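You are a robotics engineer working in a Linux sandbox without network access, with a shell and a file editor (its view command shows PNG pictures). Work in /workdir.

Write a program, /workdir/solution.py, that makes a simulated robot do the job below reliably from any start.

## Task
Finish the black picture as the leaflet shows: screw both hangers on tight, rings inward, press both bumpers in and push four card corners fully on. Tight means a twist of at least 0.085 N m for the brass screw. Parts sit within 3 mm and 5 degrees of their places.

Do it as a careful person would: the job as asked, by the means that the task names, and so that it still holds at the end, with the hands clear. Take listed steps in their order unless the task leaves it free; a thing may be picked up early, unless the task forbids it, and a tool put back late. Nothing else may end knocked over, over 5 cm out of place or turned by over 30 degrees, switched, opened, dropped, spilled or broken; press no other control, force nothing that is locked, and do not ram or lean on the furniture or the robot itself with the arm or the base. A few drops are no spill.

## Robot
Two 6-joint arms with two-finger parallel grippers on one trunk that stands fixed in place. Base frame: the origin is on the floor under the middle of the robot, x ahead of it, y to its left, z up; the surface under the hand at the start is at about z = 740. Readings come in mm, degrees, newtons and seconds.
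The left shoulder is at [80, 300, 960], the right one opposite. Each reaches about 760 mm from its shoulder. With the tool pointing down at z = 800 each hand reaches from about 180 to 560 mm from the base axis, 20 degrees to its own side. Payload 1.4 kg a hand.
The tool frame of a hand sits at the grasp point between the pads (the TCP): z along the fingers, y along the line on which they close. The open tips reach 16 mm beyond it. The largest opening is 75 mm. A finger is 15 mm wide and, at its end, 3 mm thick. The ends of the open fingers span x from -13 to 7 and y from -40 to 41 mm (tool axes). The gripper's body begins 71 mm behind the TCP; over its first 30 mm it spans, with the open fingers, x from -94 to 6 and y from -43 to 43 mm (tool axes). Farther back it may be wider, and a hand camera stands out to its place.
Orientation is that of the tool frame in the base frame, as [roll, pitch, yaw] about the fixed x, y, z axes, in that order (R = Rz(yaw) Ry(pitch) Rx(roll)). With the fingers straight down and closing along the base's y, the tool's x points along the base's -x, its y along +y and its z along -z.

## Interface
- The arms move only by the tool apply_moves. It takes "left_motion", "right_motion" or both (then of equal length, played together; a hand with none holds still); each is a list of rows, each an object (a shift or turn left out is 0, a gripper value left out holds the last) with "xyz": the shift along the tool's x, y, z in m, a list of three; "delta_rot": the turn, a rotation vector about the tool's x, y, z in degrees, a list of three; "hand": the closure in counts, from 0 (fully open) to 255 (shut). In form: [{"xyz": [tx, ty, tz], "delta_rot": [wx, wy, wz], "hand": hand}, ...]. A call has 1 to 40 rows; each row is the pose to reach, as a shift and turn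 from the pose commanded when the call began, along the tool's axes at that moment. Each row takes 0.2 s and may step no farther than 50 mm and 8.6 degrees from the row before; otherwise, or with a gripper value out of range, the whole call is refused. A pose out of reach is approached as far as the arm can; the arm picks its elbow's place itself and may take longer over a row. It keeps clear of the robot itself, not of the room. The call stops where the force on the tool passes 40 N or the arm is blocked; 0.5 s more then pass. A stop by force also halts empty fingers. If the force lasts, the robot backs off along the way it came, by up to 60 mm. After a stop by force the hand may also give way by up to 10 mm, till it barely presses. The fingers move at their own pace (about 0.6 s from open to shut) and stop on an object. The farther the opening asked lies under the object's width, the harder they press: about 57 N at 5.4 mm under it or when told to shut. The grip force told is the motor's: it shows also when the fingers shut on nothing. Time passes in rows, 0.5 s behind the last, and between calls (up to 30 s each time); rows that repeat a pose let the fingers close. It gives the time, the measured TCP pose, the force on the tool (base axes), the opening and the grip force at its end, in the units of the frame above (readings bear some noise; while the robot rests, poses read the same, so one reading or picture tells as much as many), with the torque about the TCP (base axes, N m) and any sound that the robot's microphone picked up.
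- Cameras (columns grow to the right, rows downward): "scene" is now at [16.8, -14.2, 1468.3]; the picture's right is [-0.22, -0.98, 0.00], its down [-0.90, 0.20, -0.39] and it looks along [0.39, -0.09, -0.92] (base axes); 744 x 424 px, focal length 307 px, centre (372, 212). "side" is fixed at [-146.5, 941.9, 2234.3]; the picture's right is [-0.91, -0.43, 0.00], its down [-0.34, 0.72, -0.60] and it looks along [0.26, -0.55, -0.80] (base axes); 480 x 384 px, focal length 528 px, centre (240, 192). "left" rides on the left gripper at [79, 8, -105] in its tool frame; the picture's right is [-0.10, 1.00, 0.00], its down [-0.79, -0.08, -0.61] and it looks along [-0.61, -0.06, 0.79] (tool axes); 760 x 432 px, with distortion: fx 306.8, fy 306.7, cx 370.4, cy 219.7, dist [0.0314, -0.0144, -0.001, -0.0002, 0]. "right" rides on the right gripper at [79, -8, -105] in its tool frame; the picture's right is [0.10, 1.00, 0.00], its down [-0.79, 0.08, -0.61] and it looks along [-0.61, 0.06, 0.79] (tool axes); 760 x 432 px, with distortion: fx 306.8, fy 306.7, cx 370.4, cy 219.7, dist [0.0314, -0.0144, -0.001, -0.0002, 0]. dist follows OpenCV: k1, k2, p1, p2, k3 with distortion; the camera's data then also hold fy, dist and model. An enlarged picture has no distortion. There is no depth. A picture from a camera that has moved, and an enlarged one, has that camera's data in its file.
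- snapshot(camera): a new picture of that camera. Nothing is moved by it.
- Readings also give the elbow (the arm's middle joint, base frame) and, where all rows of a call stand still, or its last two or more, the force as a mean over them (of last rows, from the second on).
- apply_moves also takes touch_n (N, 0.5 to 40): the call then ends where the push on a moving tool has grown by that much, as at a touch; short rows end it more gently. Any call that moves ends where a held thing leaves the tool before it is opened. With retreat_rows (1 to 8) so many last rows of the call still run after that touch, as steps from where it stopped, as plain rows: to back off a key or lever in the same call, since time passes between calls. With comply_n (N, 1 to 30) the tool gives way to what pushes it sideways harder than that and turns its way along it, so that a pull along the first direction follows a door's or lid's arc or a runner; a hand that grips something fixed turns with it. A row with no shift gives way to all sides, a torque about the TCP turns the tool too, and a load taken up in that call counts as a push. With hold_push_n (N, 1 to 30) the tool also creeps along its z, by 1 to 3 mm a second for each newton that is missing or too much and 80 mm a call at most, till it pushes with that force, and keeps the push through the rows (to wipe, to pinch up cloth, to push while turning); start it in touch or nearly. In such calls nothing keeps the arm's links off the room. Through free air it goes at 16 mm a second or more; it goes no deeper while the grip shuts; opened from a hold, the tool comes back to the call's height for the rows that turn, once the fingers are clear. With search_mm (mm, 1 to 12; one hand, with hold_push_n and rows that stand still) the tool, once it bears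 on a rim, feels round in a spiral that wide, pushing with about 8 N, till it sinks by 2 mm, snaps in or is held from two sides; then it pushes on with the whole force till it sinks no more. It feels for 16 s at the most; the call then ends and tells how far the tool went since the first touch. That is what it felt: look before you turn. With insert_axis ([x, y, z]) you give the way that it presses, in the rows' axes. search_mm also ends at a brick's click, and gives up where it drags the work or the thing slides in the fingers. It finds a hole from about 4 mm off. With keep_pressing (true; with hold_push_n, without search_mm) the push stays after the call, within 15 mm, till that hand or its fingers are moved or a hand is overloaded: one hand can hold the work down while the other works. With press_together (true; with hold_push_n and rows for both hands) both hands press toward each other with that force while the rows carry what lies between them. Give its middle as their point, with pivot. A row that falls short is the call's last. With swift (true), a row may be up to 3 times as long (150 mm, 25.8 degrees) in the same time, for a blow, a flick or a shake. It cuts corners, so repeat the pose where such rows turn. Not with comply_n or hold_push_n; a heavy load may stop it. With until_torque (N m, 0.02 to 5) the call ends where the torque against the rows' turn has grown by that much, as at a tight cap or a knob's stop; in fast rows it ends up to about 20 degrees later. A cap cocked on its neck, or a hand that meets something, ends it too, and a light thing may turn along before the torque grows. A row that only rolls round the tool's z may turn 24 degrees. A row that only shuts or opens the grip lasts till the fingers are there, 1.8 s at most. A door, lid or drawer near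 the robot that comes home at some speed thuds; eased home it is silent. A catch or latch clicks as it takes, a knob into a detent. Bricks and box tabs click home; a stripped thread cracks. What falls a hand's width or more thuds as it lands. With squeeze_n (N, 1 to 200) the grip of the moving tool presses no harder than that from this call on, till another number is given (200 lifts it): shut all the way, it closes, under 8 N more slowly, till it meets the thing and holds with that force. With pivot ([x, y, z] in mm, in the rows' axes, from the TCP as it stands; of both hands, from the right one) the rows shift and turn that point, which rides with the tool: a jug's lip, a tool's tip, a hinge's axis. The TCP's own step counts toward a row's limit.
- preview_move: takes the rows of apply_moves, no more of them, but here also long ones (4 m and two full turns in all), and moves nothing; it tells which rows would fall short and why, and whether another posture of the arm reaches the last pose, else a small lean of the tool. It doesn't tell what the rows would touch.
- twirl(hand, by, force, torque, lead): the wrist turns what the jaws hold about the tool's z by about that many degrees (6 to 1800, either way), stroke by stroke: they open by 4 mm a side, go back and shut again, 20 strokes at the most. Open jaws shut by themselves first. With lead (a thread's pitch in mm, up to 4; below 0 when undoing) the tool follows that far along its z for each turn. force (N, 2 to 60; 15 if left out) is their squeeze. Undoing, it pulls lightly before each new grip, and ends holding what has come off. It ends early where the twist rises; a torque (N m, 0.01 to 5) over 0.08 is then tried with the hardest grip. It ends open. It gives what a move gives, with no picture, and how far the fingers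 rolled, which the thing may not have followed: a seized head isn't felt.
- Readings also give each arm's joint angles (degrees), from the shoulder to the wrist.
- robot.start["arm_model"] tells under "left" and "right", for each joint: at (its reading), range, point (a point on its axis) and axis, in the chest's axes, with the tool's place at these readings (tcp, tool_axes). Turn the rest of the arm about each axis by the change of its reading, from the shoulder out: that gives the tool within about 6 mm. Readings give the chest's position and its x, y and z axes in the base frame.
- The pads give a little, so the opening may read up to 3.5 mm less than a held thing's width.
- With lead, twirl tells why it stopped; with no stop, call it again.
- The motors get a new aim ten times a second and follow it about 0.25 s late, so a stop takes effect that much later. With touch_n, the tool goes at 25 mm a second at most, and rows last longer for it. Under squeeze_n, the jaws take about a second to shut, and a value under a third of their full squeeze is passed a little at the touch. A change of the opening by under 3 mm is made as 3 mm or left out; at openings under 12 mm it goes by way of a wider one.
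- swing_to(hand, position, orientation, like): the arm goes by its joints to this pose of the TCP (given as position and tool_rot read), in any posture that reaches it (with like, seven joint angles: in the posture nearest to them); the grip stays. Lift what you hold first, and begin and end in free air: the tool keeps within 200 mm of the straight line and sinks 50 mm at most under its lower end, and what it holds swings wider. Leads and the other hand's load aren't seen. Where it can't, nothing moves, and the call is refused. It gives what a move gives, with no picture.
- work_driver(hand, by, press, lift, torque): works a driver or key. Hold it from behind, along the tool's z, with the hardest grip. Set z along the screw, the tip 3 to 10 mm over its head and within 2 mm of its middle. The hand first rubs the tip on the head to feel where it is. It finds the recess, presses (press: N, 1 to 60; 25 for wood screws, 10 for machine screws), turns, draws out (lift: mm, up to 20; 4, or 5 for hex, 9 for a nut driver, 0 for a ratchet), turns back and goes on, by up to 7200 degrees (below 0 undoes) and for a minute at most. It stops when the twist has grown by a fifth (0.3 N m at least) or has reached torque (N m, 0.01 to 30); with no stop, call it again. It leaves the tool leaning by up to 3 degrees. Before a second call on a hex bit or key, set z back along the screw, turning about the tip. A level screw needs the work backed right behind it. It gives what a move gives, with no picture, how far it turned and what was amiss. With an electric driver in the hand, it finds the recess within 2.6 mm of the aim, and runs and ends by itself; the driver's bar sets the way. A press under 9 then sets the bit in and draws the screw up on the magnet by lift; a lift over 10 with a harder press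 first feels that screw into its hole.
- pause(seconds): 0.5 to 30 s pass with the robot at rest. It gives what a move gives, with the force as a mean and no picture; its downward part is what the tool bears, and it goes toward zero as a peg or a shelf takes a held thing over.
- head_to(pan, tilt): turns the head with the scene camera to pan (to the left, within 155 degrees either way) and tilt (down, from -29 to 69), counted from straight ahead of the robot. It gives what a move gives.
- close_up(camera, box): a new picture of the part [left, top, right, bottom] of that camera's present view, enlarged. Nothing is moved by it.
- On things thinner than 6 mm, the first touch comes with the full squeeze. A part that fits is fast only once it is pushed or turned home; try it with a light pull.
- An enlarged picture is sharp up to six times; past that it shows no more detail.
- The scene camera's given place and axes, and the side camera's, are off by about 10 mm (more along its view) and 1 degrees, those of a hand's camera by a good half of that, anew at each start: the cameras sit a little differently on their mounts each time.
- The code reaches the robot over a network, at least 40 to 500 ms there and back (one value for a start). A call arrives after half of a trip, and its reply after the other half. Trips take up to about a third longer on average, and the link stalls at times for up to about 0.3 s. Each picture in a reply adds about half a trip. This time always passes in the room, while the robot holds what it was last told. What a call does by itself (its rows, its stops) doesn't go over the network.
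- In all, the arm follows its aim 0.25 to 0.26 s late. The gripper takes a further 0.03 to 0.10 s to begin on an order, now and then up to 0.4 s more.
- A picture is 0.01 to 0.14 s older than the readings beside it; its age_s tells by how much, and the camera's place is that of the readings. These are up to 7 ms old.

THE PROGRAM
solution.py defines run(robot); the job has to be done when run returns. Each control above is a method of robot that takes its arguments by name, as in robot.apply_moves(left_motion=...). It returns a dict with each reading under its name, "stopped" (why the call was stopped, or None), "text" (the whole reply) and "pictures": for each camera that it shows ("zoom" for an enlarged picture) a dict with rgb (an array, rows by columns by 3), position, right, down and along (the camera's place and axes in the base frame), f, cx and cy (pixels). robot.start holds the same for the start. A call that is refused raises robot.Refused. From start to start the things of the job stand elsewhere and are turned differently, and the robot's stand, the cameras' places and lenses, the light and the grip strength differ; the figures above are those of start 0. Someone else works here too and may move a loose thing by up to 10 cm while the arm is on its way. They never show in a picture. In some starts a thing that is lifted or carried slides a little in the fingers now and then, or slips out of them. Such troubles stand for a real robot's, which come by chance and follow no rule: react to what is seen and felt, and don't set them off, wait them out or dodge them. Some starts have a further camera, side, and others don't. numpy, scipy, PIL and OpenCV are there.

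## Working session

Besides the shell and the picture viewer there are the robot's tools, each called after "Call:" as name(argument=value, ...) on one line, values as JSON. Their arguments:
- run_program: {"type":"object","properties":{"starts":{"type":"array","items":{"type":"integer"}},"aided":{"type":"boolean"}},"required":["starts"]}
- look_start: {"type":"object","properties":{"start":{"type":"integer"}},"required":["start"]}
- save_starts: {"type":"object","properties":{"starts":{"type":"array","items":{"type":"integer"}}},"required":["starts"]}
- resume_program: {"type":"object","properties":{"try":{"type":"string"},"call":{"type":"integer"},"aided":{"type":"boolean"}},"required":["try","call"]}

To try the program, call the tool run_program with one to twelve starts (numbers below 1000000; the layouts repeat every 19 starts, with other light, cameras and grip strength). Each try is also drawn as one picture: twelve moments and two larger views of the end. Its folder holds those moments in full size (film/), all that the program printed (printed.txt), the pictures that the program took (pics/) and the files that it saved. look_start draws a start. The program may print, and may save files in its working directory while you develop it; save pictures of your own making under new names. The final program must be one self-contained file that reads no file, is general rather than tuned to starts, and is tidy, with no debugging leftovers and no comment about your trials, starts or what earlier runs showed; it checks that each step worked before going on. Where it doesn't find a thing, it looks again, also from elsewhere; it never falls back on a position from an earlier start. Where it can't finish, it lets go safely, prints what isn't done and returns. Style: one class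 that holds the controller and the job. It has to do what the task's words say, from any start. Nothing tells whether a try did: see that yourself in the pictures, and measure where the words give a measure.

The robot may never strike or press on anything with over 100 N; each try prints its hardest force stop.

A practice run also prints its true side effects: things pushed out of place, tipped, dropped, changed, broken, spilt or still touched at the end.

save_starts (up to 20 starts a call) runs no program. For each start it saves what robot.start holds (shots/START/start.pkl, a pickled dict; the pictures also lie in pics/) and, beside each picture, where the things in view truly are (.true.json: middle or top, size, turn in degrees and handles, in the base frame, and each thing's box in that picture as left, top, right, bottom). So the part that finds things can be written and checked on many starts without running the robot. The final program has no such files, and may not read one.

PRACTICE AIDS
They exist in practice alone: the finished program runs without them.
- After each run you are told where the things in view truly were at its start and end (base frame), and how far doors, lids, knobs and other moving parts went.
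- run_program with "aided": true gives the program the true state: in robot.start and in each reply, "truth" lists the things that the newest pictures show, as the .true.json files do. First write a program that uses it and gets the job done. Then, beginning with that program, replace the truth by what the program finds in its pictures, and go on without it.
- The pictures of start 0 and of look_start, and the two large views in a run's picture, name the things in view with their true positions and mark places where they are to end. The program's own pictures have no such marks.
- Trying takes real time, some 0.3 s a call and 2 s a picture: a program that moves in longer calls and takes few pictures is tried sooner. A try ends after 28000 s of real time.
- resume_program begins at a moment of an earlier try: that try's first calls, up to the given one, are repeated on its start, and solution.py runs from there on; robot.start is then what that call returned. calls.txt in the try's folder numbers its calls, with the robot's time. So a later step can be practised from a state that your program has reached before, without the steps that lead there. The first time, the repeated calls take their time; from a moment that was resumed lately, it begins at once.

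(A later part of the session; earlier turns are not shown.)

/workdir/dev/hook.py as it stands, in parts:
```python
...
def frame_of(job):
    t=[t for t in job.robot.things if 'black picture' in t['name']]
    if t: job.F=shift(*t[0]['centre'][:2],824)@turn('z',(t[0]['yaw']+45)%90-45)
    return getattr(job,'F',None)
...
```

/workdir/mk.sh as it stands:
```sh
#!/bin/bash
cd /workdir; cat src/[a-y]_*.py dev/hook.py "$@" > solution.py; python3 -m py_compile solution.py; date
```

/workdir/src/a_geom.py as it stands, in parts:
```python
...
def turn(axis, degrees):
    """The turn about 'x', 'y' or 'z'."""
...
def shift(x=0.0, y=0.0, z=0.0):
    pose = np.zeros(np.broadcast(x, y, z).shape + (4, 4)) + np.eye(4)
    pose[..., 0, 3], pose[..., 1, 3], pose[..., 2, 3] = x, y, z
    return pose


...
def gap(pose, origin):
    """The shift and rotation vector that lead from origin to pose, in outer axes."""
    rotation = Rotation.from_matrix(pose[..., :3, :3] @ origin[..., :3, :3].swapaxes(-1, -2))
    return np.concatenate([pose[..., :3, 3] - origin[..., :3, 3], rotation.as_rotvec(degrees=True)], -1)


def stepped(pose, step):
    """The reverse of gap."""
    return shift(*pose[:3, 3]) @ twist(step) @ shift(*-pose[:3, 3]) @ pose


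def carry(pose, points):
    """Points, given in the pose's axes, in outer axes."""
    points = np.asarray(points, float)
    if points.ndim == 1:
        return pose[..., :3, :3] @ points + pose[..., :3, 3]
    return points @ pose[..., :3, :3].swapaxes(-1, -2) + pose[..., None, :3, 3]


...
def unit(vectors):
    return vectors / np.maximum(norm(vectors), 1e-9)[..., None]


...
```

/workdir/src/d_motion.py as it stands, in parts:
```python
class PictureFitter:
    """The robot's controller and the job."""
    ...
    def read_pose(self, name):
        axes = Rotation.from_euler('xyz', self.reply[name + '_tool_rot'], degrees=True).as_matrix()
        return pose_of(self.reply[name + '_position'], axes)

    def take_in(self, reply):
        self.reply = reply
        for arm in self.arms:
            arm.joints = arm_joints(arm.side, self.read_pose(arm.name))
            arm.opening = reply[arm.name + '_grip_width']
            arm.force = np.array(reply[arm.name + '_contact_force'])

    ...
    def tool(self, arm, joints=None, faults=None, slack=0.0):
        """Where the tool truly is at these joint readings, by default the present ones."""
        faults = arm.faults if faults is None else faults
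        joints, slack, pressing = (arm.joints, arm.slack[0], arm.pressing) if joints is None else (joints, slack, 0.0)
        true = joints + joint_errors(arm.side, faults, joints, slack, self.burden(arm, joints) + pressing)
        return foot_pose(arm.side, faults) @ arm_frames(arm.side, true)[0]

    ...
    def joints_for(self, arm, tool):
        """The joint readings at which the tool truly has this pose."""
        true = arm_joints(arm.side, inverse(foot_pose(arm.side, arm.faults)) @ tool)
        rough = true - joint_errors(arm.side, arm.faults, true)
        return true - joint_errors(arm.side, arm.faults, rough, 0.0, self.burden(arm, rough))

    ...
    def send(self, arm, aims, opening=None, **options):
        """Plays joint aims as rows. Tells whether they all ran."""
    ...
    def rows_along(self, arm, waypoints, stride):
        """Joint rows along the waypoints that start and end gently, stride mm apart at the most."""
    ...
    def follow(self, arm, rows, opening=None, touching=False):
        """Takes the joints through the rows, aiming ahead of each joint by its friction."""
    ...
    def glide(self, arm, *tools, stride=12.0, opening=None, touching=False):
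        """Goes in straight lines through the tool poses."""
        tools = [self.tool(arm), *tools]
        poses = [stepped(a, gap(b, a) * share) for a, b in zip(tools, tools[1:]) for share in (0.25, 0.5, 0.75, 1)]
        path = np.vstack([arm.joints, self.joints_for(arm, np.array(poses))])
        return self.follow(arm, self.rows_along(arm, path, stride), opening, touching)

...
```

```bash
cd /workdir && sed -n '/^def force_torques/,/^def joint_errors/p' src/a_geom.py | head -20; sed -n '48,95p' runs/036_start8/out.txt | cut -c59-140
```

```text
def force_torques(side, joints, point, force):
    """The joint torques, in N m, of a force (base axes) at a point of the tool."""
    points = carry(arm_frames(side, joints[..., None, :] + np.vstack([np.zeros(6), 0.1 * np.eye(6)]))[0], point)
    return (points[..., 1:, :] - points[..., :1, :]) @ force / np.radians(0.1) / 1000


def joint_errors(side, faults, joints, slack=0.0, torques=np.zeros(6)):
 | lag     .     . -0.04  0.04     .     . F [ 0.7 -0.2  0.2] 50.7
 | lag     .     . -0.03  0.05     .     . F [0.9 0.4 1. ] 51.7
 | lag     .     . -0.04  0.04     .     . F [1.  0.5 0.1] 52.8
 | lag     .     . -0.03  0.05     .     . F [ 1.1 -0.1 -0.5] 53.8


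 | lag     .     . -0.04  0.04     .     . F [ 0.1 -0.1  0.4] 54.8
 | lag     .  0.06 -0.16  0.18     .     . F [1.8 0.7 1.2] 55.8
 | lag     .  0.04 -0.24  0.26 -0.05 -0.03 F [ 1.4 -0.3  0.3] 56.8
 | lag  0.03  0.04 -0.26  0.36 -0.05 -0.05 F [1.6 0.5 0.5] 57.9
 | lag     .  0.06 -0.29  0.46 -0.05 -0.03 F [ 0.7 -0.5  0. ] 58.9
 | lag  0.20  0.09 -0.57  0.65     . -0.05 F [-3.1  0.3 -1.1] 59.9
 | lag     .  0.05 -0.49  0.57  0.04     . F [-0.3  0.4 -0.5] 60.9
 | lag  0.10  0.11 -0.50  0.63 -0.06 -0.07 F [6.4 0.1 0.4] 61.9
 | lag  0.04  0.06 -0.47  0.70  0.04 -0.03 F [ 0.8 -0.4 -0.2] 62.9
 | lag  0.14  0.14 -0.66  0.34 -0.14  0.03 F [-1.5  0.6 -1.2] 64.0
 | lag  0.12  0.21 -0.73  0.53 -0.09  0.07 F [-0.7  0.2 -0.5] 65.0
 | lag  0.12  0.21 -0.73  0.61 -0.09  0.07 F [-0.8  0.5 -0.6] 66.0
 | lag  0.13  0.16 -0.66  0.54 -0.15 -0.06 F [-0.8 -0.2 -0.7] 67.0
 | lag  0.13  0.16 -0.66  0.62 -0.15 -0.06 F [-0.9  0.7 -1.2] 68.0


 | lag -0.03     . -0.22  0.25     .  0.03 F [0.3 1.3 0.1] 69.0
 | lag -0.04     . -0.22  0.17     .  0.04 F [ 1.  -0.4 -0.1] 70.1
 | lag -0.04     . -0.22  0.09     .  0.04 F [0.8 0.3 0.8] 71.1
 | lag -0.04     . -0.22     .     .  0.04 F [0.5 0.8 0.9] 72.1
 | lag -0.16  0.22 -0.92  0.72  0.07  0.14 F [-6.5 -1.1 -2.4] 73.2
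 | lag -0.06  0.17 -0.77  0.53  0.07  0.14 F [-1.   0.2 -0.2] 74.2
 | lag -0.07  0.06 -0.50  0.28  0.05  0.04 F [-0.1 -0.4  0.2] 75.2
 | lag -0.07  0.11 -0.32  0.19  0.06  0.11 F [-1.4 -0.9 -0.9] 76.2
 | lag -0.18  0.13 -0.34  0.43 -0.11  0.10 F [-6.2 -0.2 -2.9] 77.5
 | lag     .  0.13 -0.38  0.38 -0.11  0.13 F [ 0.4 -0.3  0. ] 78.5
 | lag -0.05  0.12 -0.36  0.28 -0.12  0.07 F [-1.   0.4 -0.7] 79.5
 | lag  0.11  0.12 -0.19  0.15 -0.17  0.04 F [4.3 1.8 0.6] 80.6
 | lag     .  0.14 -0.24  0.08 -0.06  0.13 F [-0.3  0.6  0.4] 81.6
 | lag  0.04  0.09 -0.03 -0.05 -0.12  0.03 F [ 0.  -0.1  0.5] 82.6


 | lag -0.06     . -0.07  0.07     .  0.06 F [1.6 0.8 1.1] 83.7
 | lag -0.09  0.13 -0.12  0.20  0.06  0.11 F [0.9 0.4 0.5] 84.7
 | lag -0.09  0.23 -0.12  0.20  0.06  0.11 F [ 0.9 -0.5  0.1] 85.7
 | lag -0.10  0.26 -0.46  0.44 -0.03  0.08 F [1.  0.  0.4] 86.7
 | lag -0.14  0.36 -0.86  0.62 -0.04  0.07 F [-5.5 -0.2 -2.3] 87.8
 | lag     .  0.48 -0.85  0.57 -0.04  0.04 F [0.6 0.5 1.1] 88.8
 | lag -0.07  0.58 -0.84  0.59 -0.03  0.10 F [-1.4 -0.1 -0.4] 89.9
 | lag -0.12  0.66 -0.82  0.66     .  0.06 F [ 0.1  0.1 -0.5] 90.9
 | lag  0.06  0.52 -0.53  0.34 -0.13     . F [-0.8 -1.  -0.4] 92.0
 | lag  0.05  0.50 -0.53  0.37 -0.18     . F [-0.5 -0.5 -0.1] 93.1
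```

```bash
cd /workdir && cat > dev/e_noise.py <<'E'
def experiment(robot):
    job=PictureFitter(robot);arm=job.arms[0]
    q=np.array([5.56,15,82.28,82.7,0,0])
    job.follow(arm,job.rows_along(arm,[arm.joints,q],30))
    def rows(*R,**k): job.take_in(robot.apply_moves(right_motion=[{'xyz':[x/1000 for x in r[:3]],'delta_rot':list(r[3:]) or [0,0,0]} for r in R],**k))
    def series(tag,fn,n):
        P=[];p0=job.read_pose('right')
        for i in range(n):
            fn(i);P.append(gap(job.read_pose('right'),p0))
        P=np.array(P);print(tag)
        for k,c in zip((0,1,2,4),'xyzp'): print('  ',c,' '.join(f'{x:5.1f}' for x in P[:,k]))
    series('bounce',lambda i:rows((0,0,-10),(0,0,-10),(0,0,-5),(0,0,0),(0,0,0)),20)
    for s in (.05,.1,.2,.4,1.):
        series(f'z {s}',lambda i:rows((0,0,s)),20)
    series('10 rows .05',lambda i:rows(*[(0,0,.05*k) for k in range(1,11)]),12)
    series('10 rows .2',lambda i:rows(*[(0,0,.2*k) for k in range(1,11)]),10)
    for s in (.04,.15):
        series(f'pitch {s}',lambda i:rows((0,0,0,0,s,0)),20)
E
./mk.sh dev/e_noise.py
```

```text
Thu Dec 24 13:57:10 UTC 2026
```

Call:
run_program(starts=[8], aided=true)

```text
start 8: the program ran to its end; ended at 244 s after 183 calls; force stops 0; side effects: none; picture: runs/037_start8/film.png
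truly, at the start (base frame, mm): corner protector middle [373.0, 185.0, 754.0], turned -175.0 degrees; corner protector middle [381.0, 86.0, 754.0], turned -175.0 degrees; corner protector middle [497.0, 95.0, 754.0], turned -175.0 degrees; corner protector middle [489.0, 195.0, 754.0], turned -175.0 degrees; strap hanger middle [407.0, -506.0, 762.0], turned -89.0 degrees; strap hanger middle [323.0, -533.0, 762.0], turned 88.0 degrees; brass screw middle [541.0, -400.0, 759.0], turned 52.0 degrees; wall bumper middle [469.0, -516.0, 759.0], turned -103.0 degrees; brass screw middle [302.0, -425.0, 748.0], turned 78.0 degrees; wall bumper middle [569.0, -406.0, 759.0], turned -101.0 degrees; electric cross screwdriver middle [530.0, -510.0, 910.0], turned -90.0 degrees; hanger board middle [445.0, -481.0, 748.0], turned -90.0 degrees; black picture frame middle [450.0, -166.0, 813.0], turned -90.0 degrees; corner board middle [435.0, 140.0, 745.0], turned -85.0 degrees; tool block middle [530.0, -511.0, 786.0], turned -90.0 degrees; picture cradle middle [450.0, -166.0, 777.0], turned -90.0 degrees
truly, at the end (base frame, mm): corner protector middle [373.0, 185.0, 754.0], turned -175.0 degrees; corner protector middle [381.0, 86.0, 754.0], turned -175.0 degrees; corner protector middle [497.0, 95.0, 754.0], turned -175.0 degrees; corner protector middle [489.0, 195.0, 754.0], turned -175.0 degrees; strap hanger middle [407.0, -506.0, 762.0], turned -89.0 degrees; strap hanger middle [323.0, -533.0, 762.0], turned 88.0 degrees; brass screw middle [541.0, -400.0, 759.0], turned 52.0 degrees; wall bumper middle [469.0, -516.0, 759.0], turned -103.0 degrees; wall bumper middle [569.0, -406.0, 759.0], turned -101.0 degrees; black picture frame middle [450.0, -166.0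, 813.0], turned -90.0 degrees; picture cradle middle [450.0, -166.0, 777.0], turned -90.0 degrees; electric cross screwdriver middle [530.0, -510.0, 910.0], turned -90.0 degrees; hanger board middle [445.0, -481.0, 748.0], turned -90.0 degrees; way bar (green end pushed in: it drives in; red: o middle [525.0, -510.0, 859.0], slid to 5.0 (shut -5.0, open 5.0); electric cross screwdriver shaft middle [530.0, -511.0, 806.0], turned to -0.0 degrees (shut 0.0, open 360.0); tool block middle [530.0, -511.0, 786.0], turned -90.0 degrees
truly, parts that move: way bar (green end pushed in: it drives in; red: o slides from -5 (shut) to 5 (open) mm: 5 at the start, 5 to 5 on the way, 5 at the end; electric cross screwdriver shaft turns from 0 (shut) to 360 (open) degrees: -0 at the start, -0 to -0 on the way, -0 at the end
```

```bash
cd /workdir && cat runs/037_start8/out.txt
```

```text
bounce
   x   0.4   0.7   0.3   0.5   0.2   0.5   0.8   0.7   0.4   0.0   0.4   0.6   0.6   0.3   0.3   0.0   0.2   0.2   0.2   0.1
   y  -0.7  -0.5  -0.6  -0.6  -0.4  -0.2  -0.4  -0.3  -0.4   0.1  -0.3  -0.2  -0.1  -0.2  -0.3   0.2  -0.6  -0.2  -0.5  -0.5
   z   0.0   0.2  -0.5  -0.4  -0.4  -0.4   0.1   0.2  -0.5  -0.2   0.1   0.2   0.5   0.1  -0.8  -1.1   0.4  -0.3   0.2   0.0
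   p  -0.1  -0.2  -0.1  -0.1  -0.1  -0.2  -0.2  -0.2  -0.1  -0.1  -0.2  -0.2  -0.2  -0.2  -0.1  -0.0  -0.2  -0.1  -0.1  -0.1
z 0.05
   x   0.0   0.0   0.0   0.0   0.3   0.3   0.2   0.2   0.2   0.3   0.3   0.2   0.2   0.2   0.2   0.2   0.2   0.2   0.4   0.6
   y   0.0   0.0   0.0   0.0   0.4   0.4   0.2   0.2   0.2   0.0   0.0   0.0   0.0   0.0   0.0   0.0   0.0   0.0   0.7   0.5
   z  -0.1  -0.1  -0.1  -0.1  -0.6  -0.6  -0.6  -0.6  -0.6  -1.4  -1.4  -1.4  -1.4  -1.4  -1.4  -1.4  -1.4  -1.4  -1.8  -2.0
   p   0.0   0.0   0.0   0.0  -0.1  -0.1  -0.1  -0.1  -0.1   0.0   0.0   0.0   0.0   0.0   0.0   0.0   0.0   0.0  -0.1  -0.1
z 0.1
   x   0.0  -0.1  -0.1  -0.1  -0.1  -0.2  -0.2  -0.2  -0.2  -0.2  -0.2  -0.2  -0.3  -0.3   0.4  -0.6  -0.7  -0.7  -0.6  -0.7
   y   0.0   0.0   0.0  -0.2  -0.2  -0.2  -0.2  -0.2  -0.2  -0.2  -0.2  -0.2  -0.2  -0.2   0.5   0.3   0.3   0.3  -0.3  -0.2
   z   0.0   0.0   0.0  -0.7  -0.7  -0.8  -0.8  -0.8  -0.8  -0.8  -0.8  -0.8  -0.8  -0.9  -1.0  -1.7  -1.7  -1.7  -3.1  -3.1
   p   0.0   0.0   0.0   0.0   0.0   0.0   0.0   0.0   0.0   0.0   0.0   0.0   0.0   0.0  -0.1   0.1   0.1   0.1   0.1   0.1
z 0.2
   x   0.0   0.0   0.0   0.0   0.0   0.6   0.5   0.5   0.5   0.5   0.2   0.1   0.1   0.1   0.1   0.1   0.5   1.0   0.9   0.8
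   y   0.0   0.0   0.0   0.0   0.0   0.5   0.2   0.2   0.2   0.2   0.0   0.0   0.0   0.0   0.0   0.0  -0.6  -0.2   0.0   0.0
   z   0.0   0.0   0.0   0.0   0.0  -1.0  -1.0  -1.0  -1.0  -1.0  -2.0  -2.1  -2.1  -2.1  -2.1  -2.1  -2.2  -2.3  -2.7  -2.7
   p   0.0   0.0   0.0   0.0   0.0   0.0   0.0   0.0   0.0   0.0   0.0   0.1   0.1   0.1   0.1   0.1  -0.1  -0.1  -0.1  -0.1
z 0.4
   x   0.0  -0.1  -0.1  -0.3  -0.1  -0.2  -0.3   0.1   0.1   0.2  -0.9  -0.9  -0.9  -0.7  -0.8  -0.5  -0.7  -1.0  -1.0  -1.0
   y   0.0  -0.1  -0.1   0.0   0.0   0.0   0.0   0.3   0.3   0.1   0.8   0.5   0.5   0.3   0.1   0.6   0.2   0.1   0.1   0.1
   z   0.0  -0.6  -0.6  -1.8  -2.8  -2.8  -2.8  -3.4  -3.4  -4.1  -5.8  -5.9  -5.9  -6.4  -6.4  -7.2  -7.1  -8.7  -8.7  -8.7
   p   0.0   0.0   0.1   0.1   0.1   0.1   0.1   0.0   0.0   0.0   0.2   0.3   0.3   0.2   0.2   0.2   0.2   0.3   0.3   0.3
z 1.0
   x   0.7   0.5   0.8   0.3   0.8   0.5   0.3   0.4   0.8   0.4   0.9   0.4   0.2   0.8   0.8   0.7   0.2   0.6   0.3   0.6
   y   0.3  -0.1   0.9  -0.1  -1.0  -0.3   0.0  -0.5   0.5   0.3   0.1   0.6  -0.1   0.2   0.2   0.1  -0.1   0.9   0.2   0.2
   z  -1.1  -2.5  -2.8  -4.3  -5.3  -5.7  -7.4  -8.2  -8.8 -10.3 -10.9 -12.9 -13.2 -14.4 -14.4 -15.9 -16.7 -18.4 -18.2 -19.8
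   p  -0.1  -0.1  -0.2  -0.1  -0.1  -0.1  -0.1  -0.1  -0.1  -0.1  -0.2  -0.1  -0.1  -0.2  -0.1  -0.2  -0.1  -0.2  -0.1  -0.1
10 rows .05
   x  -0.5  -0.6  -0.4  -0.4   0.0  -0.2  -0.3  -0.3  -0.5  -0.5   0.2   0.1
   y  -0.1  -0.1   0.0   0.0   0.1  -0.1  -0.1  -0.1   0.1   0.1  -0.1  -0.2
   z  -1.4  -1.4  -1.5  -1.5  -2.2  -3.3  -3.3  -3.4  -4.4  -4.4  -4.9  -5.4
   p   0.0   0.0   0.0   0.0  -0.1  -0.1  -0.1  -0.1   0.0   0.0  -0.2  -0.2
10 rows .2
   x   0.2   0.2  -0.5   0.3   0.2   0.6  -0.1  -0.1   0.8   0.3
   y   0.3   0.1   0.1   0.1   0.6   0.2   0.2   0.2   0.2   0.2
   z  -1.2  -3.4  -5.5  -7.2  -8.6 -10.6 -13.3 -15.1 -16.5 -18.5
   p  -0.1  -0.1   0.0  -0.2  -0.2  -0.3  -0.1  -0.2  -0.4  -0.3
pitch 0.04
   x   0.0   0.0  -0.1  -0.1  -1.3  -0.9  -0.9  -0.9  -0.8  -0.8  -0.8  -0.8  -0.6  -0.6  -0.6  -0.6  -0.5  -0.5  -0.4   0.1
   y   0.0   0.0   0.0   0.0   0.8   0.3   0.3   0.3   0.3   0.3   0.3   0.3   0.3   0.4   0.4   0.4   0.4   0.4   0.7   0.2
   z   0.0  -0.1  -0.1  -0.1  -1.9  -2.0  -2.0  -1.9  -1.9  -1.9  -1.9  -1.9  -1.9  -1.9  -1.8  -1.8  -1.8  -1.8  -2.2  -2.5
   p   0.0   0.0   0.0   0.0   0.8   0.7   0.7   0.6   0.6   0.6   0.6   0.6   0.6   0.6   0.6   0.6   0.6   0.6   1.2   1.1
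pitch 0.15
   x   0.0   0.0  -0.3   0.0   0.0   0.0  -0.3  -0.3  -0.2  -0.2  -0.2  -0.2  -0.1   0.0   0.1   0.1   0.2   0.3  -0.5  -0.3
   y   0.0   0.0   0.0   0.0   0.0   0.0   0.0   0.0   0.0   0.0   0.1   0.1   0.1   0.2   0.2   0.2   0.2   0.2  -0.4   0.1
   z   0.0   0.0   0.0   0.0   0.1   0.1   0.0   0.1   0.1   0.1   0.2   0.2   0.2   0.4   0.4   0.4   0.4   0.4   0.4   0.4
   p   0.0   0.0   0.6   0.5   0.5   0.5   1.1   1.1   1.0   1.0   1.5   1.5   1.5   1.9   1.9   1.9   2.3   2.3   2.9   2.8
wall 233.06273293495178 cpu 1.766676329 views 0
```

```bash
cd /workdir && cat > dev/e_noise.py <<'E'
def experiment(robot):
    job=PictureFitter(robot);arm=job.arms[0];rng=np.random.default_rng(1)
    k=int(frame_of(job)[0,3])
    q=np.array({450:[5.56,33,80,61,14.32,60.82],400:[35,22,100,50,-12,-50],550:[25,48,55,70,15,70],350:[30,10,115,60,10,-60]}[k],float)
    job.follow(arm,job.rows_along(arm,[arm.joints,q],30));T=job.tool(arm,q);pt=np.array([0,0,25.])
    def swoop(tool,lift,roll,pitch,legs,stride,side=0):
        tip=carry(tool,pt);out=unit((tip-(80,300*arm.side,0))*(1,1,0));across=np.cross((0,0,1),out)
        over=shift(z=lift)@tool
        det=np.array([shift(*across*side)@stepped(over@shift(*pt),np.r_[0,0,0,roll*out+p*across+(0,0,roll)])@shift(*-pt) for p in (pitch,-pitch)])
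        d=det[np.abs(job.joints_for(arm,det)-job.joints_for(arm,tool))[:,1:4].min(1).argmax()]
        job.glide(arm,*([d,over,tool] if legs==2 else [d,tool]),stride=stride)
    def series(tag,*a,n=13):
        P=[]
        for i in range(n):
            G=shift(*rng.normal(0,1,2),-3*(i%2))@T
            swoop(G,*a);P.append(gap(job.tool(arm)@shift(*pt),G@shift(*pt)))
        P=np.array(P)[1:,:3]@turn('z',q[0])[:3,:3];print(tag,a,'rms',np.sqrt((P**2).mean(0)),'max',np.abs(P).max(0),robot.clock,arm.stiction)
    series('plain',10,0,0,1,4)
    series('two',10,1.3,0,2,4)
    series('one',10,1.3,0,1,4)
    series('one+p',10,2,1,1,4)
    series('one+p slow',10,2,1,1,2.5)
    series('one+p brisk',10,2,1,1,7)
    series('side',10,0,0,2,4,4)
    series('high',16,3,1.5,1,5)
E
./mk.sh dev/e_noise.py; sed -n '/^def stepped/,/^def /p' src/a_geom.py
```

```text
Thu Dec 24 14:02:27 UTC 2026
def stepped(pose, step):
    """The reverse of gap."""
    return shift(*pose[:3, 3]) @ twist(step) @ shift(*-pose[:3, 3]) @ pose


def carry(pose, points):
```

Call:
run_program(starts=[8,17,2,0], aided=true)

```text
start 8: the program ran to its end; ended at 262 s after 105 calls; force stops 0; side effects: none; picture: runs/038_start8/film.png
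truly, at the start (base frame, mm): corner protector middle [373.0, 185.0, 754.0], turned -175.0 degrees; corner protector middle [381.0, 86.0, 754.0], turned -175.0 degrees; corner protector middle [497.0, 95.0, 754.0], turned -175.0 degrees; corner protector middle [489.0, 195.0, 754.0], turned -175.0 degrees; strap hanger middle [407.0, -506.0, 762.0], turned -89.0 degrees; strap hanger middle [323.0, -533.0, 762.0], turned 88.0 degrees; brass screw middle [541.0, -400.0, 759.0], turned 52.0 degrees; wall bumper middle [469.0, -516.0, 759.0], turned -103.0 degrees; brass screw middle [302.0, -425.0, 748.0], turned 78.0 degrees; wall bumper middle [569.0, -406.0, 759.0], turned -101.0 degrees; electric cross screwdriver middle [530.0, -510.0, 910.0], turned -90.0 degrees; hanger board middle [445.0, -481.0, 748.0], turned -90.0 degrees; black picture frame middle [450.0, -166.0, 813.0], turned -90.0 degrees; corner board middle [435.0, 140.0, 745.0], turned -85.0 degrees; tool block middle [530.0, -511.0, 786.0], turned -90.0 degrees; picture cradle middle [450.0, -166.0, 777.0], turned -90.0 degrees
truly, at the end (base frame, mm): corner protector middle [373.0, 185.0, 754.0], turned -175.0 degrees; corner protector middle [381.0, 86.0, 754.0], turned -175.0 degrees; corner protector middle [497.0, 95.0, 754.0], turned -175.0 degrees; corner protector middle [489.0, 195.0, 754.0], turned -175.0 degrees; strap hanger middle [407.0, -506.0, 762.0], turned -89.0 degrees; strap hanger middle [323.0, -533.0, 762.0], turned 88.0 degrees; brass screw middle [541.0, -400.0, 759.0], turned 52.0 degrees; wall bumper middle [569.0, -406.0, 759.0], turned -101.0 degrees; black picture frame middle [450.0, -166.0, 813.0], turned -90.0 degrees; picture cradle middle [450.0, -166.0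, 777.0], turned -90.0 degrees; electric cross screwdriver middle [530.0, -510.0, 910.0], turned -90.0 degrees; hanger board middle [445.0, -481.0, 748.0], turned -90.0 degrees; tool block middle [530.0, -511.0, 786.0], turned -90.0 degrees; hanger leaflet middle [774.0, -260.0, 873.0], turned -76.0 degrees; corner board middle [435.0, 140.0, 745.0], turned -85.0 degrees

start 17: the program ran to its end; ended at 275 s after 105 calls; force stops 0; side effects: none; picture: runs/038_start17/film.png
truly, at the start (base frame, mm): corner protector middle [330.0, 392.0, 754.0], turned -179.0 degrees; corner protector middle [331.0, 292.0, 754.0], turned -179.0 degrees; corner protector middle [447.0, 293.0, 754.0], turned -179.0 degrees; corner protector middle [446.0, 393.0, 754.0], turned -179.0 degrees; strap hanger middle [272.0, -317.0, 762.0], turned 84.0 degrees; strap hanger middle [279.0, -255.0, 762.0], turned 144.0 degrees; brass screw middle [330.0, -361.0, 759.0], turned 78.0 degrees; wall bumper middle [321.0, -328.0, 759.0], turned -51.0 degrees; brass screw middle [331.0, -269.0, 759.0], turned -55.0 degrees; wall bumper middle [516.0, -202.0, 759.0], turned -24.0 degrees; black picture frame middle [400.0, 34.0, 813.0], turned -90.0 degrees; electric cross screwdriver middle [482.0, -311.0, 910.0], turned -90.0 degrees; way bar (green end pushed in: it drives in; red: o middle [477.0, -311.0, 859.0], slid to 5.0 (shut -5.0, open 5.0); picture cradle middle [400.0, 34.0, 777.0], turned -90.0 degrees; hanger board middle [397.0, -282.0, 748.0], turned -90.0 degrees; electric cross screwdriver shaft middle [482.0, -312.0, 806.0], turned to -0.0 degrees (shut 0.0, open 360.0)
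truly, at the end (base frame, mm): corner protector middle [330.0, 392.0, 754.0], turned -179.0 degrees; corner protector middle [331.0, 292.0, 754.0], turned -179.0 degrees; corner protector middle [447.0, 293.0, 754.0], turned -179.0 degrees; corner protector middle [446.0, 393.0, 754.0], turned -179.0 degrees; strap hanger middle [272.0, -317.0, 762.0], turned 84.0 degrees; strap hanger middle [279.0, -255.0, 762.0], turned 144.0 degrees; brass screw middle [330.0, -361.0, 759.0], turned 78.0 degrees; wall bumper middle [321.0, -328.0, 759.0], turned -51.0 degrees; brass screw middle [331.0, -269.0, 759.0], turned -55.0 degrees; wall bumper middle [516.0, -202.0, 759.0], turned -24.0 degrees; black picture frame middle [400.0, 34.0, 813.0], turned -90.0 degrees; picture cradle middle [400.0, 34.0, 777.0], turned -90.0 degrees; hanger board middle [397.0, -282.0, 748.0], turned -90.0 degrees; way bar (green end pushed in: it drives in; red: o middle [477.0, -311.0, 859.0], slid to 5.0 (shut -5.0, open 5.0); electric cross screwdriver middle [482.0, -311.0, 910.0], turned -90.0 degrees; electric cross screwdriver shaft middle [482.0, -312.0, 806.0], turned to -0.0 degrees (shut 0.0, open 360.0)
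truly, parts that move: way bar (green end pushed in: it drives in; red: o slides from -5 (shut) to 5 (open) mm: 5 at the start, 5 to 5 on the way, 5 at the end; electric cross screwdriver shaft turns from 0 (shut) to 360 (open) degrees: -0 at the start, -0 to -0 on the way, -0 at the end

start 2: the program ran to its end; ended at 281 s after 105 calls; force stops 0; side effects: none; picture: runs/038_start2/film.png
truly, at the start (base frame, mm): corner protector middle [499.0, 293.0, 754.0], turned -179.0 degrees; corner protector middle [500.0, 193.0, 754.0], turned -179.0 degrees; corner protector middle [616.0, 194.0, 754.0], turned -179.0 degrees; corner protector middle [615.0, 294.0, 754.0], turned -179.0 degrees; strap hanger middle [380.0, -379.0, 751.0], turned 19.0 degrees; strap hanger middle [447.0, -436.0, 762.0], turned -5.0 degrees; brass screw middle [570.0, -290.0, 759.0], turned -49.0 degrees; wall bumper middle [555.0, -379.0, 759.0], turned 170.0 degrees; brass screw middle [436.0, -372.0, 759.0], turned -175.0 degrees; wall bumper middle [465.0, -298.0, 759.0], turned 70.0 degrees; electric cross screwdriver middle [615.0, -417.0, 910.0], turned -91.0 degrees; black picture frame middle [550.0, -66.0, 813.0], turned -90.0 degrees; corner board middle [557.0, 243.0, 745.0], turned -89.0 degrees; hanger board middle [531.0, -387.0, 748.0], turned -91.0 degrees; way bar (green end pushed in: it drives in; red: o middle [610.0, -417.0, 859.0], slid to 5.0 (shut -5.0, open 5.0); picture cradle middle [550.0, -66.0, 777.0], turned -90.0 degrees
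truly, at the end (base frame, mm): corner protector middle [499.0, 293.0, 754.0], turned -179.0 degrees; corner protector middle [500.0, 193.0, 754.0], turned -179.0 degrees; corner protector middle [616.0, 194.0, 754.0], turned -179.0 degrees; corner protector middle [615.0, 294.0, 754.0], turned -179.0 degrees; strap hanger middle [380.0, -379.0, 751.0], turned 19.0 degrees; strap hanger middle [447.0, -436.0, 762.0], turned -5.0 degrees; brass screw middle [570.0, -290.0, 759.0], turned -49.0 degrees; wall bumper middle [555.0, -379.0, 759.0], turned 170.0 degrees; wall bumper middle [465.0, -298.0, 759.0], turned 70.0 degrees; black picture frame middle [550.0, -66.0, 813.0], turned -90.0 degrees; picture cradle middle [550.0, -66.0, 777.0], turned -90.0 degrees; hanger board middle [531.0, -387.0, 748.0], turned -91.0 degrees; way bar (green end pushed in: it drives in; red: o middle [610.0, -417.0, 859.0], slid to 5.0 (shut -5.0, open 5.0); electric cross screwdriver middle [615.0, -417.0, 910.0], turned -91.0 degrees; electric cross screwdriver shaft middle [615.0, -418.0, 806.0], turned to -0.0 degrees (shut 0.0, open 360.0); tool block middle [615.0, -418.0, 786.0], turned -91.0 degrees
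truly, parts that move: way bar (green end pushed in: it drives in; red: o slides from -5 (shut) to 5 (open) mm: 5 at the start, 5 to 5 on the way, 5 at the end; electric cross screwdriver shaft turns from 0 (shut) to 360 (open) degrees: -0 at the start, -0 to -0 on the way, -0 at the end

start 0: the program ran to its end; ended at 255 s after 105 calls; force stops 0; side effects: none; picture: runs/038_start0/film.png
truly, at the start (base frame, mm): corner protector middle [275.0, 308.0, 754.0], turned 175.0 degrees; corner protector middle [267.0, 208.0, 754.0], turned 175.0 degrees; corner protector middle [382.0, 199.0, 754.0], turned 175.0 degrees; corner protector middle [391.0, 298.0, 754.0], turned 175.0 degrees; strap hanger middle [227.0, -336.0, 762.0], turned 23.0 degrees; strap hanger middle [274.0, -434.0, 762.0], turned 14.0 degrees; brass screw middle [311.0, -306.0, 759.0], turned 37.0 degrees; wall bumper middle [441.0, -325.0, 759.0], turned -62.0 degrees; brass screw middle [408.0, -333.0, 759.0], turned 83.0 degrees; wall bumper middle [249.0, -518.0, 748.0], turned -101.0 degrees; electric cross screwdriver middle [430.0, -410.0, 910.0], turned -90.0 degrees; way bar (green end pushed in: it drives in; red: o middle [425.0, -410.0, 859.0], slid to 5.0 (shut -5.0, open 5.0); black picture frame middle [350.0, -66.0, 813.0], turned -90.0 degrees; corner board middle [329.0, 253.0, 745.0], turned -95.0 degrees; electric cross screwdriver shaft middle [430.0, -411.0, 806.0], turned to -0.0 degrees (shut 0.0, open 360.0); picture cradle middle [350.0, -66.0, 777.0], turned -90.0 degrees
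truly, at the end (base frame, mm): corner protector middle [275.0, 308.0, 754.0], turned 175.0 degrees; corner protector middle [267.0, 208.0, 754.0], turned 175.0 degrees; corner protector middle [382.0, 199.0, 754.0], turned 175.0 degrees; corner protector middle [391.0, 298.0, 754.0], turned 175.0 degrees; strap hanger middle [227.0, -336.0, 762.0], turned 23.0 degrees; strap hanger middle [274.0, -434.0, 762.0], turned 14.0 degrees; wall bumper middle [441.0, -325.0, 759.0], turned -62.0 degrees; wall bumper middle [249.0, -518.0, 748.0], turned -101.0 degrees; black picture frame middle [350.0, -66.0, 813.0], turned -90.0 degrees; picture cradle middle [350.0, -66.0, 777.0], turned -90.0 degrees; corner board middle [329.0, 253.0, 745.0], turned -95.0 degrees; hanger board middle [345.0, -381.0, 748.0], turned -90.0 degrees; electric cross screwdriver middle [430.0, -410.0, 910.0], turned -90.0 degrees; electric cross screwdriver shaft middle [430.0, -411.0, 806.0], turned to -0.0 degrees (shut 0.0, open 360.0); tool block middle [430.0, -411.0, 786.0], turned -90.0 degrees; hanger leaflet middle [669.0, -67.0, 873.0], turned -100.0 degrees
truly, parts that move: way bar (green end pushed in: it drives in; red: o slides from -5 (shut) to 5 (open) mm: 5 at the start, 5 to 5 on the way, 5 at the end; electric cross screwdriver shaft turns from 0 (shut) to 360 (open) degrees: -0 at the start, -0 to -0 on the way, -0 at the end
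```

```bash
cd /workdir && cat runs/038_start*/out.txt
```

```text
plain (10, 0, 0, 1, 4) rms [0.95 1.28 1.05] max [2.07 2.09 1.72] 32.5 [0.08 0.39 0.39 0.24 0.17 0.12]
two (10, 1.3, 0, 2, 4) rms [0.79 0.84 1.31] max [1.42 1.82 2.51] 65.0 [0.08 0.39 0.39 0.24 0.17 0.12]
one (10, 1.3, 0, 1, 4) rms [1.3  0.61 0.89] max [3.12 1.32 1.53] 95.2 [0.08 0.39 0.39 0.24 0.17 0.12]
one+p (10, 2, 1, 1, 4) rms [1.09 0.63 1.2 ] max [2.   1.15 2.35] 125.2 [0.08 0.39 0.39 0.24 0.17 0.12]
one+p slow (10, 2, 1, 1, 2.5) rms [0.89 0.53 1.09] max [1.72 1.23 1.85] 163.4 [0.08 0.39 0.39 0.24 0.17 0.12]
one+p brisk (10, 2, 1, 1, 7) rms [0.77 0.86 0.93] max [1.98 1.56 1.59] 187.6 [0.08 0.39 0.39 0.24 0.17 0.12]
side (10, 0, 0, 2, 4, 4) rms [0.5  0.79 1.22] max [0.92 1.46 3.03] 220.9 [0.08 0.37 0.39 0.24 0.17 0.12]
high (16, 3, 1.5, 1, 5) rms [0.99 1.   0.83] max [1.69 2.14 1.45] 254.7 [0.08 0.37 0.39 0.24 0.17 0.12]
wall 232.65313386917114 cpu 1.942917125 views 0
plain (10, 0, 0, 1, 4) rms [0.64 0.8  0.72] max [1.34 1.24 1.41] 34.6 [0.13 0.39 0.4  0.25 0.14 0.11]
two (10, 1.3, 0, 2, 4) rms [0.61 0.69 0.95] max [1.45 1.17 2.15] 69.6 [0.13 0.39 0.4  0.25 0.14 0.11]
one (10, 1.3, 0, 1, 4) rms [0.48 0.68 1.02] max [0.97 1.13 2.  ] 102.0 [0.13 0.39 0.4  0.25 0.14 0.11]
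one+p (10, 2, 1, 1, 4) rms [0.62 0.79 0.8 ] max [1.18 1.68 1.57] 134.7 [0.13 0.39 0.4  0.25 0.14 0.11]
one+p slow (10, 2, 1, 1, 2.5) rms [0.38 0.76 0.67] max [0.71 1.34 1.3 ] 175.9 [0.13 0.39 0.4  0.25 0.14 0.11]
one+p brisk (10, 2, 1, 1, 7) rms [0.86 0.68 1.17] max [1.42 1.32 1.8 ] 202.2 [0.13 0.39 0.4  0.25 0.14 0.11]
side (10, 0, 0, 2, 4, 4) rms [0.53 0.85 0.87] max [0.99 1.74 1.67] 237.7 [0.11 0.39 0.4  0.25 0.13 0.12]
high (16, 3, 1.5, 1, 5) rms [0.43 0.68 0.6 ] max [0.62 1.34 1.2 ] 274.4 [0.11 0.39 0.4  0.25 0.11 0.11]
wall 246.4988362789154 cpu 1.956456321 views 0
plain (10, 0, 0, 1, 4) rms [0.83 0.58 2.79] max [1.37 1.03 4.39] 37.7 [0.11 0.31 0.44 0.24 0.18 0.18]
two (10, 1.3, 0, 2, 4) rms [0.66 0.76 1.73] max [1.39 1.06 4.14] 73.4 [0.11 0.31 0.44 0.24 0.18 0.16]
one (10, 1.3, 0, 1, 4) rms [0.81 0.91 2.08] max [1.16 1.7  4.32] 106.6 [0.11 0.31 0.44 0.24 0.18 0.16]
one+p (10, 2, 1, 1, 4) rms [0.69 1.   1.05] max [1.18 1.79 1.98] 139.6 [0.11 0.31 0.44 0.24 0.18 0.16]
one+p slow (10, 2, 1, 1, 2.5) rms [0.79 0.89 0.6 ] max [1.39 1.53 1.09] 180.9 [0.11 0.31 0.44 0.24 0.18 0.16]
one+p brisk (10, 2, 1, 1, 7) rms [0.9  1.35 0.77] max [1.76 2.72 1.55] 208.1 [0.11 0.31 0.44 0.24 0.18 0.16]
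side (10, 0, 0, 2, 4, 4) rms [1.03 0.99 2.21] max [2.11 1.45 5.83] 244.4 [0.12 0.31 0.44 0.24 0.2  0.18]
high (16, 3, 1.5, 1, 5) rms [0.73 1.01 0.88] max [1.75 1.52 1.64] 281.1 [0.12 0.31 0.44 0.24 0.18 0.18]
wall 245.64286470413208 cpu 1.929653542 views 0
plain (10, 0, 0, 1, 4) rms [0.47 1.08 1.33] max [1.1  2.09 2.75] 34.5 [0.12 0.4  0.37 0.25 0.15 0.16]
two (10, 1.3, 0, 2, 4) rms [0.66 0.79 0.93] max [1.22 1.58 1.49] 67.7 [0.13 0.4  0.37 0.25 0.15 0.17]
one (10, 1.3, 0, 1, 4) rms [0.49 0.86 1.11] max [0.91 1.82 1.71] 98.5 [0.13 0.4  0.37 0.25 0.15 0.17]
one+p (10, 2, 1, 1, 4) rms [0.67 0.89 0.74] max [1.29 2.05 1.11] 129.2 [0.13 0.4  0.37 0.25 0.15 0.17]
one+p slow (10, 2, 1, 1, 2.5) rms [0.46 0.79 0.6 ] max [0.9  1.51 0.97] 168.2 [0.13 0.4  0.37 0.25 0.15 0.17]
one+p brisk (10, 2, 1, 1, 7) rms [0.58 0.9  0.87] max [0.99 2.17 1.71] 193.4 [0.13 0.4  0.37 0.25 0.15 0.17]
side (10, 0, 0, 2, 4, 4) rms [0.64 0.76 1.27] max [0.99 1.22 1.98] 227.5 [0.13 0.42 0.37 0.25 0.14 0.18]
high (16, 3, 1.5, 1, 5) rms [0.46 0.8  0.48] max [0.84 1.57 0.9 ] 262.1 [0.15 0.41 0.37 0.25 0.17 0.2 ]
wall 237.75895166397095 cpu 2.210896147 views 0
```

```bash
cd /workdir && cat > dev/e_noise.py <<'E'
def experiment(robot):
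    job=PictureFitter(robot);arm=job.arms[0];rng=np.random.default_rng(1)
    k=int(frame_of(job)[0,3])
    q=np.array({450:[5.56,33,80,61,14.32,60.82],400:[35,22,100,50,-12,-50],550:[25,48,55,70,15,70],350:[30,10,115,60,10,-60]}[k],float)
    T=job.tool(arm,q);pt=np.array([0,0,25.]);R=turn('z',q[0])[:3,:3]
    job.follow(arm,job.rows_along(arm,[arm.joints,q],30))
    for step,rest in ((2,0),(2,1),(2,2),(2,4),(2,8),(1.1,4)):
        job.glide(arm,shift(z=50)@T,shift(z=30)@T);P=[]
        for i in range(14):
            a=arm.aim+job.joints_for(arm,shift(z=30-step*(i+1))@T)-job.joints_for(arm,shift(z=30-step*i)@T)
            job.send(arm,np.array([a]*(1+rest)));P.append(carry(job.tool(arm),pt)-carry(shift(z=30-step*(i+1))@T,pt))
        P=np.array(P)[1:]@R;print('steps',step,rest,'mean',P.mean(0),'std',P.std(0))
    def swoop(tool,lift,roll,pitch,stride,rest,sync):
        tip=carry(tool,pt);out=unit((tip-(80,300*arm.side,0))*(1,1,0));across=np.cross((0,0,1),out)
        over=shift(z=lift)@tool
        det=np.array([stepped(over@shift(*pt),np.r_[0,0,0,roll*out+p*across+(0,0,roll)])@shift(*-pt) for p in (pitch,-pitch)])
        d=det[np.abs(job.joints_for(arm,det)-job.joints_for(arm,tool))[:,1:4].min(1).argmax()]
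        job.glide(arm,d,tool,stride=stride,touching=not sync)
        job.send(arm,np.array([arm.aim]*rest))
    def series(tag,*a,n=13,sd=1):
        P=[]
        for i in range(n):
            G=shift(*rng.normal(0,sd,2),-3*(i%2)*sd)@T
            swoop(G,*a,i==0);P.append(gap(job.tool(arm)@shift(*pt),G@shift(*pt)))
        P=np.array(P)[1:,:3]@R;print(tag,a,'mean',P.mean(0),'std',P.std(0),robot.clock)
    series('plain same',10,0,0,4,1,sd=0)
    series('plain',10,0,0,4,1)
    series('one+p same',10,2,1,3,1,sd=0)
    series('one+p',10,2,1,3,1)
E
./mk.sh dev/e_noise.py
```

```text
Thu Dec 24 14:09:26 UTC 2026
```

Call:
run_program(starts=[8,17], aided=true)

```text
start 8: the program ran to its end; ended at 344 s after 195 calls; force stops 0; side effects: none; picture: runs/039_start8/film.png
truly, at the start (base frame, mm): corner protector middle [373.0, 185.0, 754.0], turned -175.0 degrees; corner protector middle [381.0, 86.0, 754.0], turned -175.0 degrees; corner protector middle [497.0, 95.0, 754.0], turned -175.0 degrees; corner protector middle [489.0, 195.0, 754.0], turned -175.0 degrees; strap hanger middle [407.0, -506.0, 762.0], turned -89.0 degrees; strap hanger middle [323.0, -533.0, 762.0], turned 88.0 degrees; brass screw middle [541.0, -400.0, 759.0], turned 52.0 degrees; wall bumper middle [469.0, -516.0, 759.0], turned -103.0 degrees; brass screw middle [302.0, -425.0, 748.0], turned 78.0 degrees; wall bumper middle [569.0, -406.0, 759.0], turned -101.0 degrees; electric cross screwdriver middle [530.0, -510.0, 910.0], turned -90.0 degrees; hanger board middle [445.0, -481.0, 748.0], turned -90.0 degrees; black picture frame middle [450.0, -166.0, 813.0], turned -90.0 degrees; corner board middle [435.0, 140.0, 745.0], turned -85.0 degrees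; tool block middle [530.0, -511.0, 786.0], turned -90.0 degrees; picture cradle middle [450.0, -166.0, 777.0], turned -90.0 degrees
truly, at the end (base frame, mm): corner protector middle [373.0, 185.0, 754.0], turned -175.0 degrees; corner protector middle [381.0, 86.0, 754.0], turned -175.0 degrees; corner protector middle [497.0, 95.0, 754.0], turned -175.0 degrees; corner protector middle [489.0, 195.0, 754.0], turned -175.0 degrees; strap hanger middle [407.0, -506.0, 762.0], turned -89.0 degrees; strap hanger middle [323.0, -533.0, 762.0], turned 88.0 degrees; brass screw middle [541.0, -400.0, 759.0], turned 52.0 degrees; wall bumper middle [569.0, -406.0, 759.0], turned -101.0 degrees; black picture frame middle [450.0, -166.0, 813.0], turned -90.0 degrees; picture cradle middle [450.0, -166.0, 777.0], turned -90.0 degrees; electric cross screwdriver middle [530.0, -510.0, 910.0], turned -90.0 degrees; hanger board middle [445.0, -481.0, 748.0], turned -90.0 degrees; tool block middle [530.0, -511.0, 786.0], turned -90.0 degrees; hanger leaflet middle [774.0, -260.0, 873.0], turned -76.0 degrees; corner board middle [435.0, 140.0, 745.0], turned -85.0 degrees

start 17: the program ran to its end; ended at 358 s after 195 calls; force stops 0; side effects: none; picture: runs/039_start17/film.png
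truly, at the start (base frame, mm): corner protector middle [330.0, 392.0, 754.0], turned -179.0 degrees; corner protector middle [331.0, 292.0, 754.0], turned -179.0 degrees; corner protector middle [447.0, 293.0, 754.0], turned -179.0 degrees; corner protector middle [446.0, 393.0, 754.0], turned -179.0 degrees; strap hanger middle [272.0, -317.0, 762.0], turned 84.0 degrees; strap hanger middle [279.0, -255.0, 762.0], turned 144.0 degrees; brass screw middle [330.0, -361.0, 759.0], turned 78.0 degrees; wall bumper middle [321.0, -328.0, 759.0], turned -51.0 degrees; brass screw middle [331.0, -269.0, 759.0], turned -55.0 degrees; wall bumper middle [516.0, -202.0, 759.0], turned -24.0 degrees; black picture frame middle [400.0, 34.0, 813.0], turned -90.0 degrees; electric cross screwdriver middle [482.0, -311.0, 910.0], turned -90.0 degrees; way bar (green end pushed in: it drives in; red: o middle [477.0, -311.0, 859.0], slid to 5.0 (shut -5.0, open 5.0); picture cradle middle [400.0, 34.0, 777.0], turned -90.0 degrees; hanger board middle [397.0, -282.0, 748.0], turned -90.0 degrees; electric cross screwdriver shaft middle [482.0, -312.0, 806.0], turned to -0.0 degrees (shut 0.0, open 360.0)
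truly, at the end (base frame, mm): corner protector middle [330.0, 392.0, 754.0], turned -179.0 degrees; corner protector middle [331.0, 292.0, 754.0], turned -179.0 degrees; corner protector middle [447.0, 293.0, 754.0], turned -179.0 degrees; corner protector middle [446.0, 393.0, 754.0], turned -179.0 degrees; strap hanger middle [272.0, -317.0, 762.0], turned 84.0 degrees; strap hanger middle [279.0, -255.0, 762.0], turned 144.0 degrees; brass screw middle [330.0, -361.0, 759.0], turned 78.0 degrees; wall bumper middle [321.0, -328.0, 759.0], turned -51.0 degrees; brass screw middle [331.0, -269.0, 759.0], turned -55.0 degrees; wall bumper middle [516.0, -202.0, 759.0], turned -24.0 degrees; black picture frame middle [400.0, 34.0, 813.0], turned -90.0 degrees; picture cradle middle [400.0, 34.0, 777.0], turned -90.0 degrees; hanger board middle [397.0, -282.0, 748.0], turned -90.0 degrees; way bar (green end pushed in: it drives in; red: o middle [477.0, -311.0, 859.0], slid to 5.0 (shut -5.0, open 5.0); electric cross screwdriver middle [482.0, -311.0, 910.0], turned -90.0 degrees; electric cross screwdriver shaft middle [482.0, -312.0, 806.0], turned to -0.0 degrees (shut 0.0, open 360.0)
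truly, parts that move: way bar (green end pushed in: it drives in; red: o slides from -5 (shut) to 5 (open) mm: 5 at the start, 5 to 5 on the way, 5 at the end; electric cross screwdriver shaft turns from 0 (shut) to 360 (open) degrees: -0 at the start, -0 to -0 on the way, -0 at the end
```

```bash
cd /workdir && cat runs/039_start*/out.txt
```

```text
steps 2 0 mean [-0.25 -0.26  1.71] std [0.36 0.31 0.43]
steps 2 1 mean [0.5  0.59 0.85] std [0.35 0.25 0.43]
steps 2 2 mean [-0.8   1.03 -1.66] std [0.4  0.13 0.55]
steps 2 4 mean [-0.05  1.17  0.6 ] std [0.57 0.23 0.64]
steps 2 8 mean [-0.13  0.27  0.47] std [0.32 0.19 0.42]
steps 1.1 4 mean [-0.52  1.04 -0.58] std [0.47 0.22 0.69]
plain same (10, 0, 0, 4, 1) mean [1.5  0.8  2.18] std [0.29 0.38 0.35] 209.1
plain (10, 0, 0, 4, 1) mean [0.45 0.24 0.58] std [0.39 0.4  0.65] 255.1
one+p same (10, 2, 1, 3, 1) mean [ 0.4  -0.34 -0.3 ] std [0.31 0.3  0.43] 307.0
one+p (10, 2, 1, 3, 1) mean [ 0.1  -0.36  0.44] std [0.5  0.27 0.41] 357.9
wall 307.73642778396606 cpu 2.121979885 views 0
steps 2 0 mean [-1.24 -0.13 -1.68] std [0.37 0.36 0.4 ]
steps 2 1 mean [-0.46  1.68 -0.41] std [0.34 0.17 0.7 ]
steps 2 2 mean [ 0.49 -2.05  1.31] std [0.4  0.15 0.35]
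steps 2 4 mean [1.2  1.62 1.53] std [0.33 0.26 0.49]
steps 2 8 mean [ 0.74 -0.9   0.75] std [0.28 0.18 0.47]
steps 1.1 4 mean [-0.43  1.25  0.07] std [0.37 0.18 0.44]
plain same (10, 0, 0, 4, 1) mean [-0.16  0.45 -0.75] std [0.5  0.48 0.95] 201.6
plain (10, 0, 0, 4, 1) mean [0.32 0.89 1.29] std [0.41 0.69 1.19] 245.4
one+p same (10, 2, 1, 3, 1) mean [ 0.19 -0.93 -1.04] std [0.23 0.35 0.38] 294.3
one+p (10, 2, 1, 3, 1) mean [-0.65 -0.61 -0.75] std [0.37 0.3  0.61] 343.6
wall 295.90122961997986 cpu 2.407406277 views 0
```

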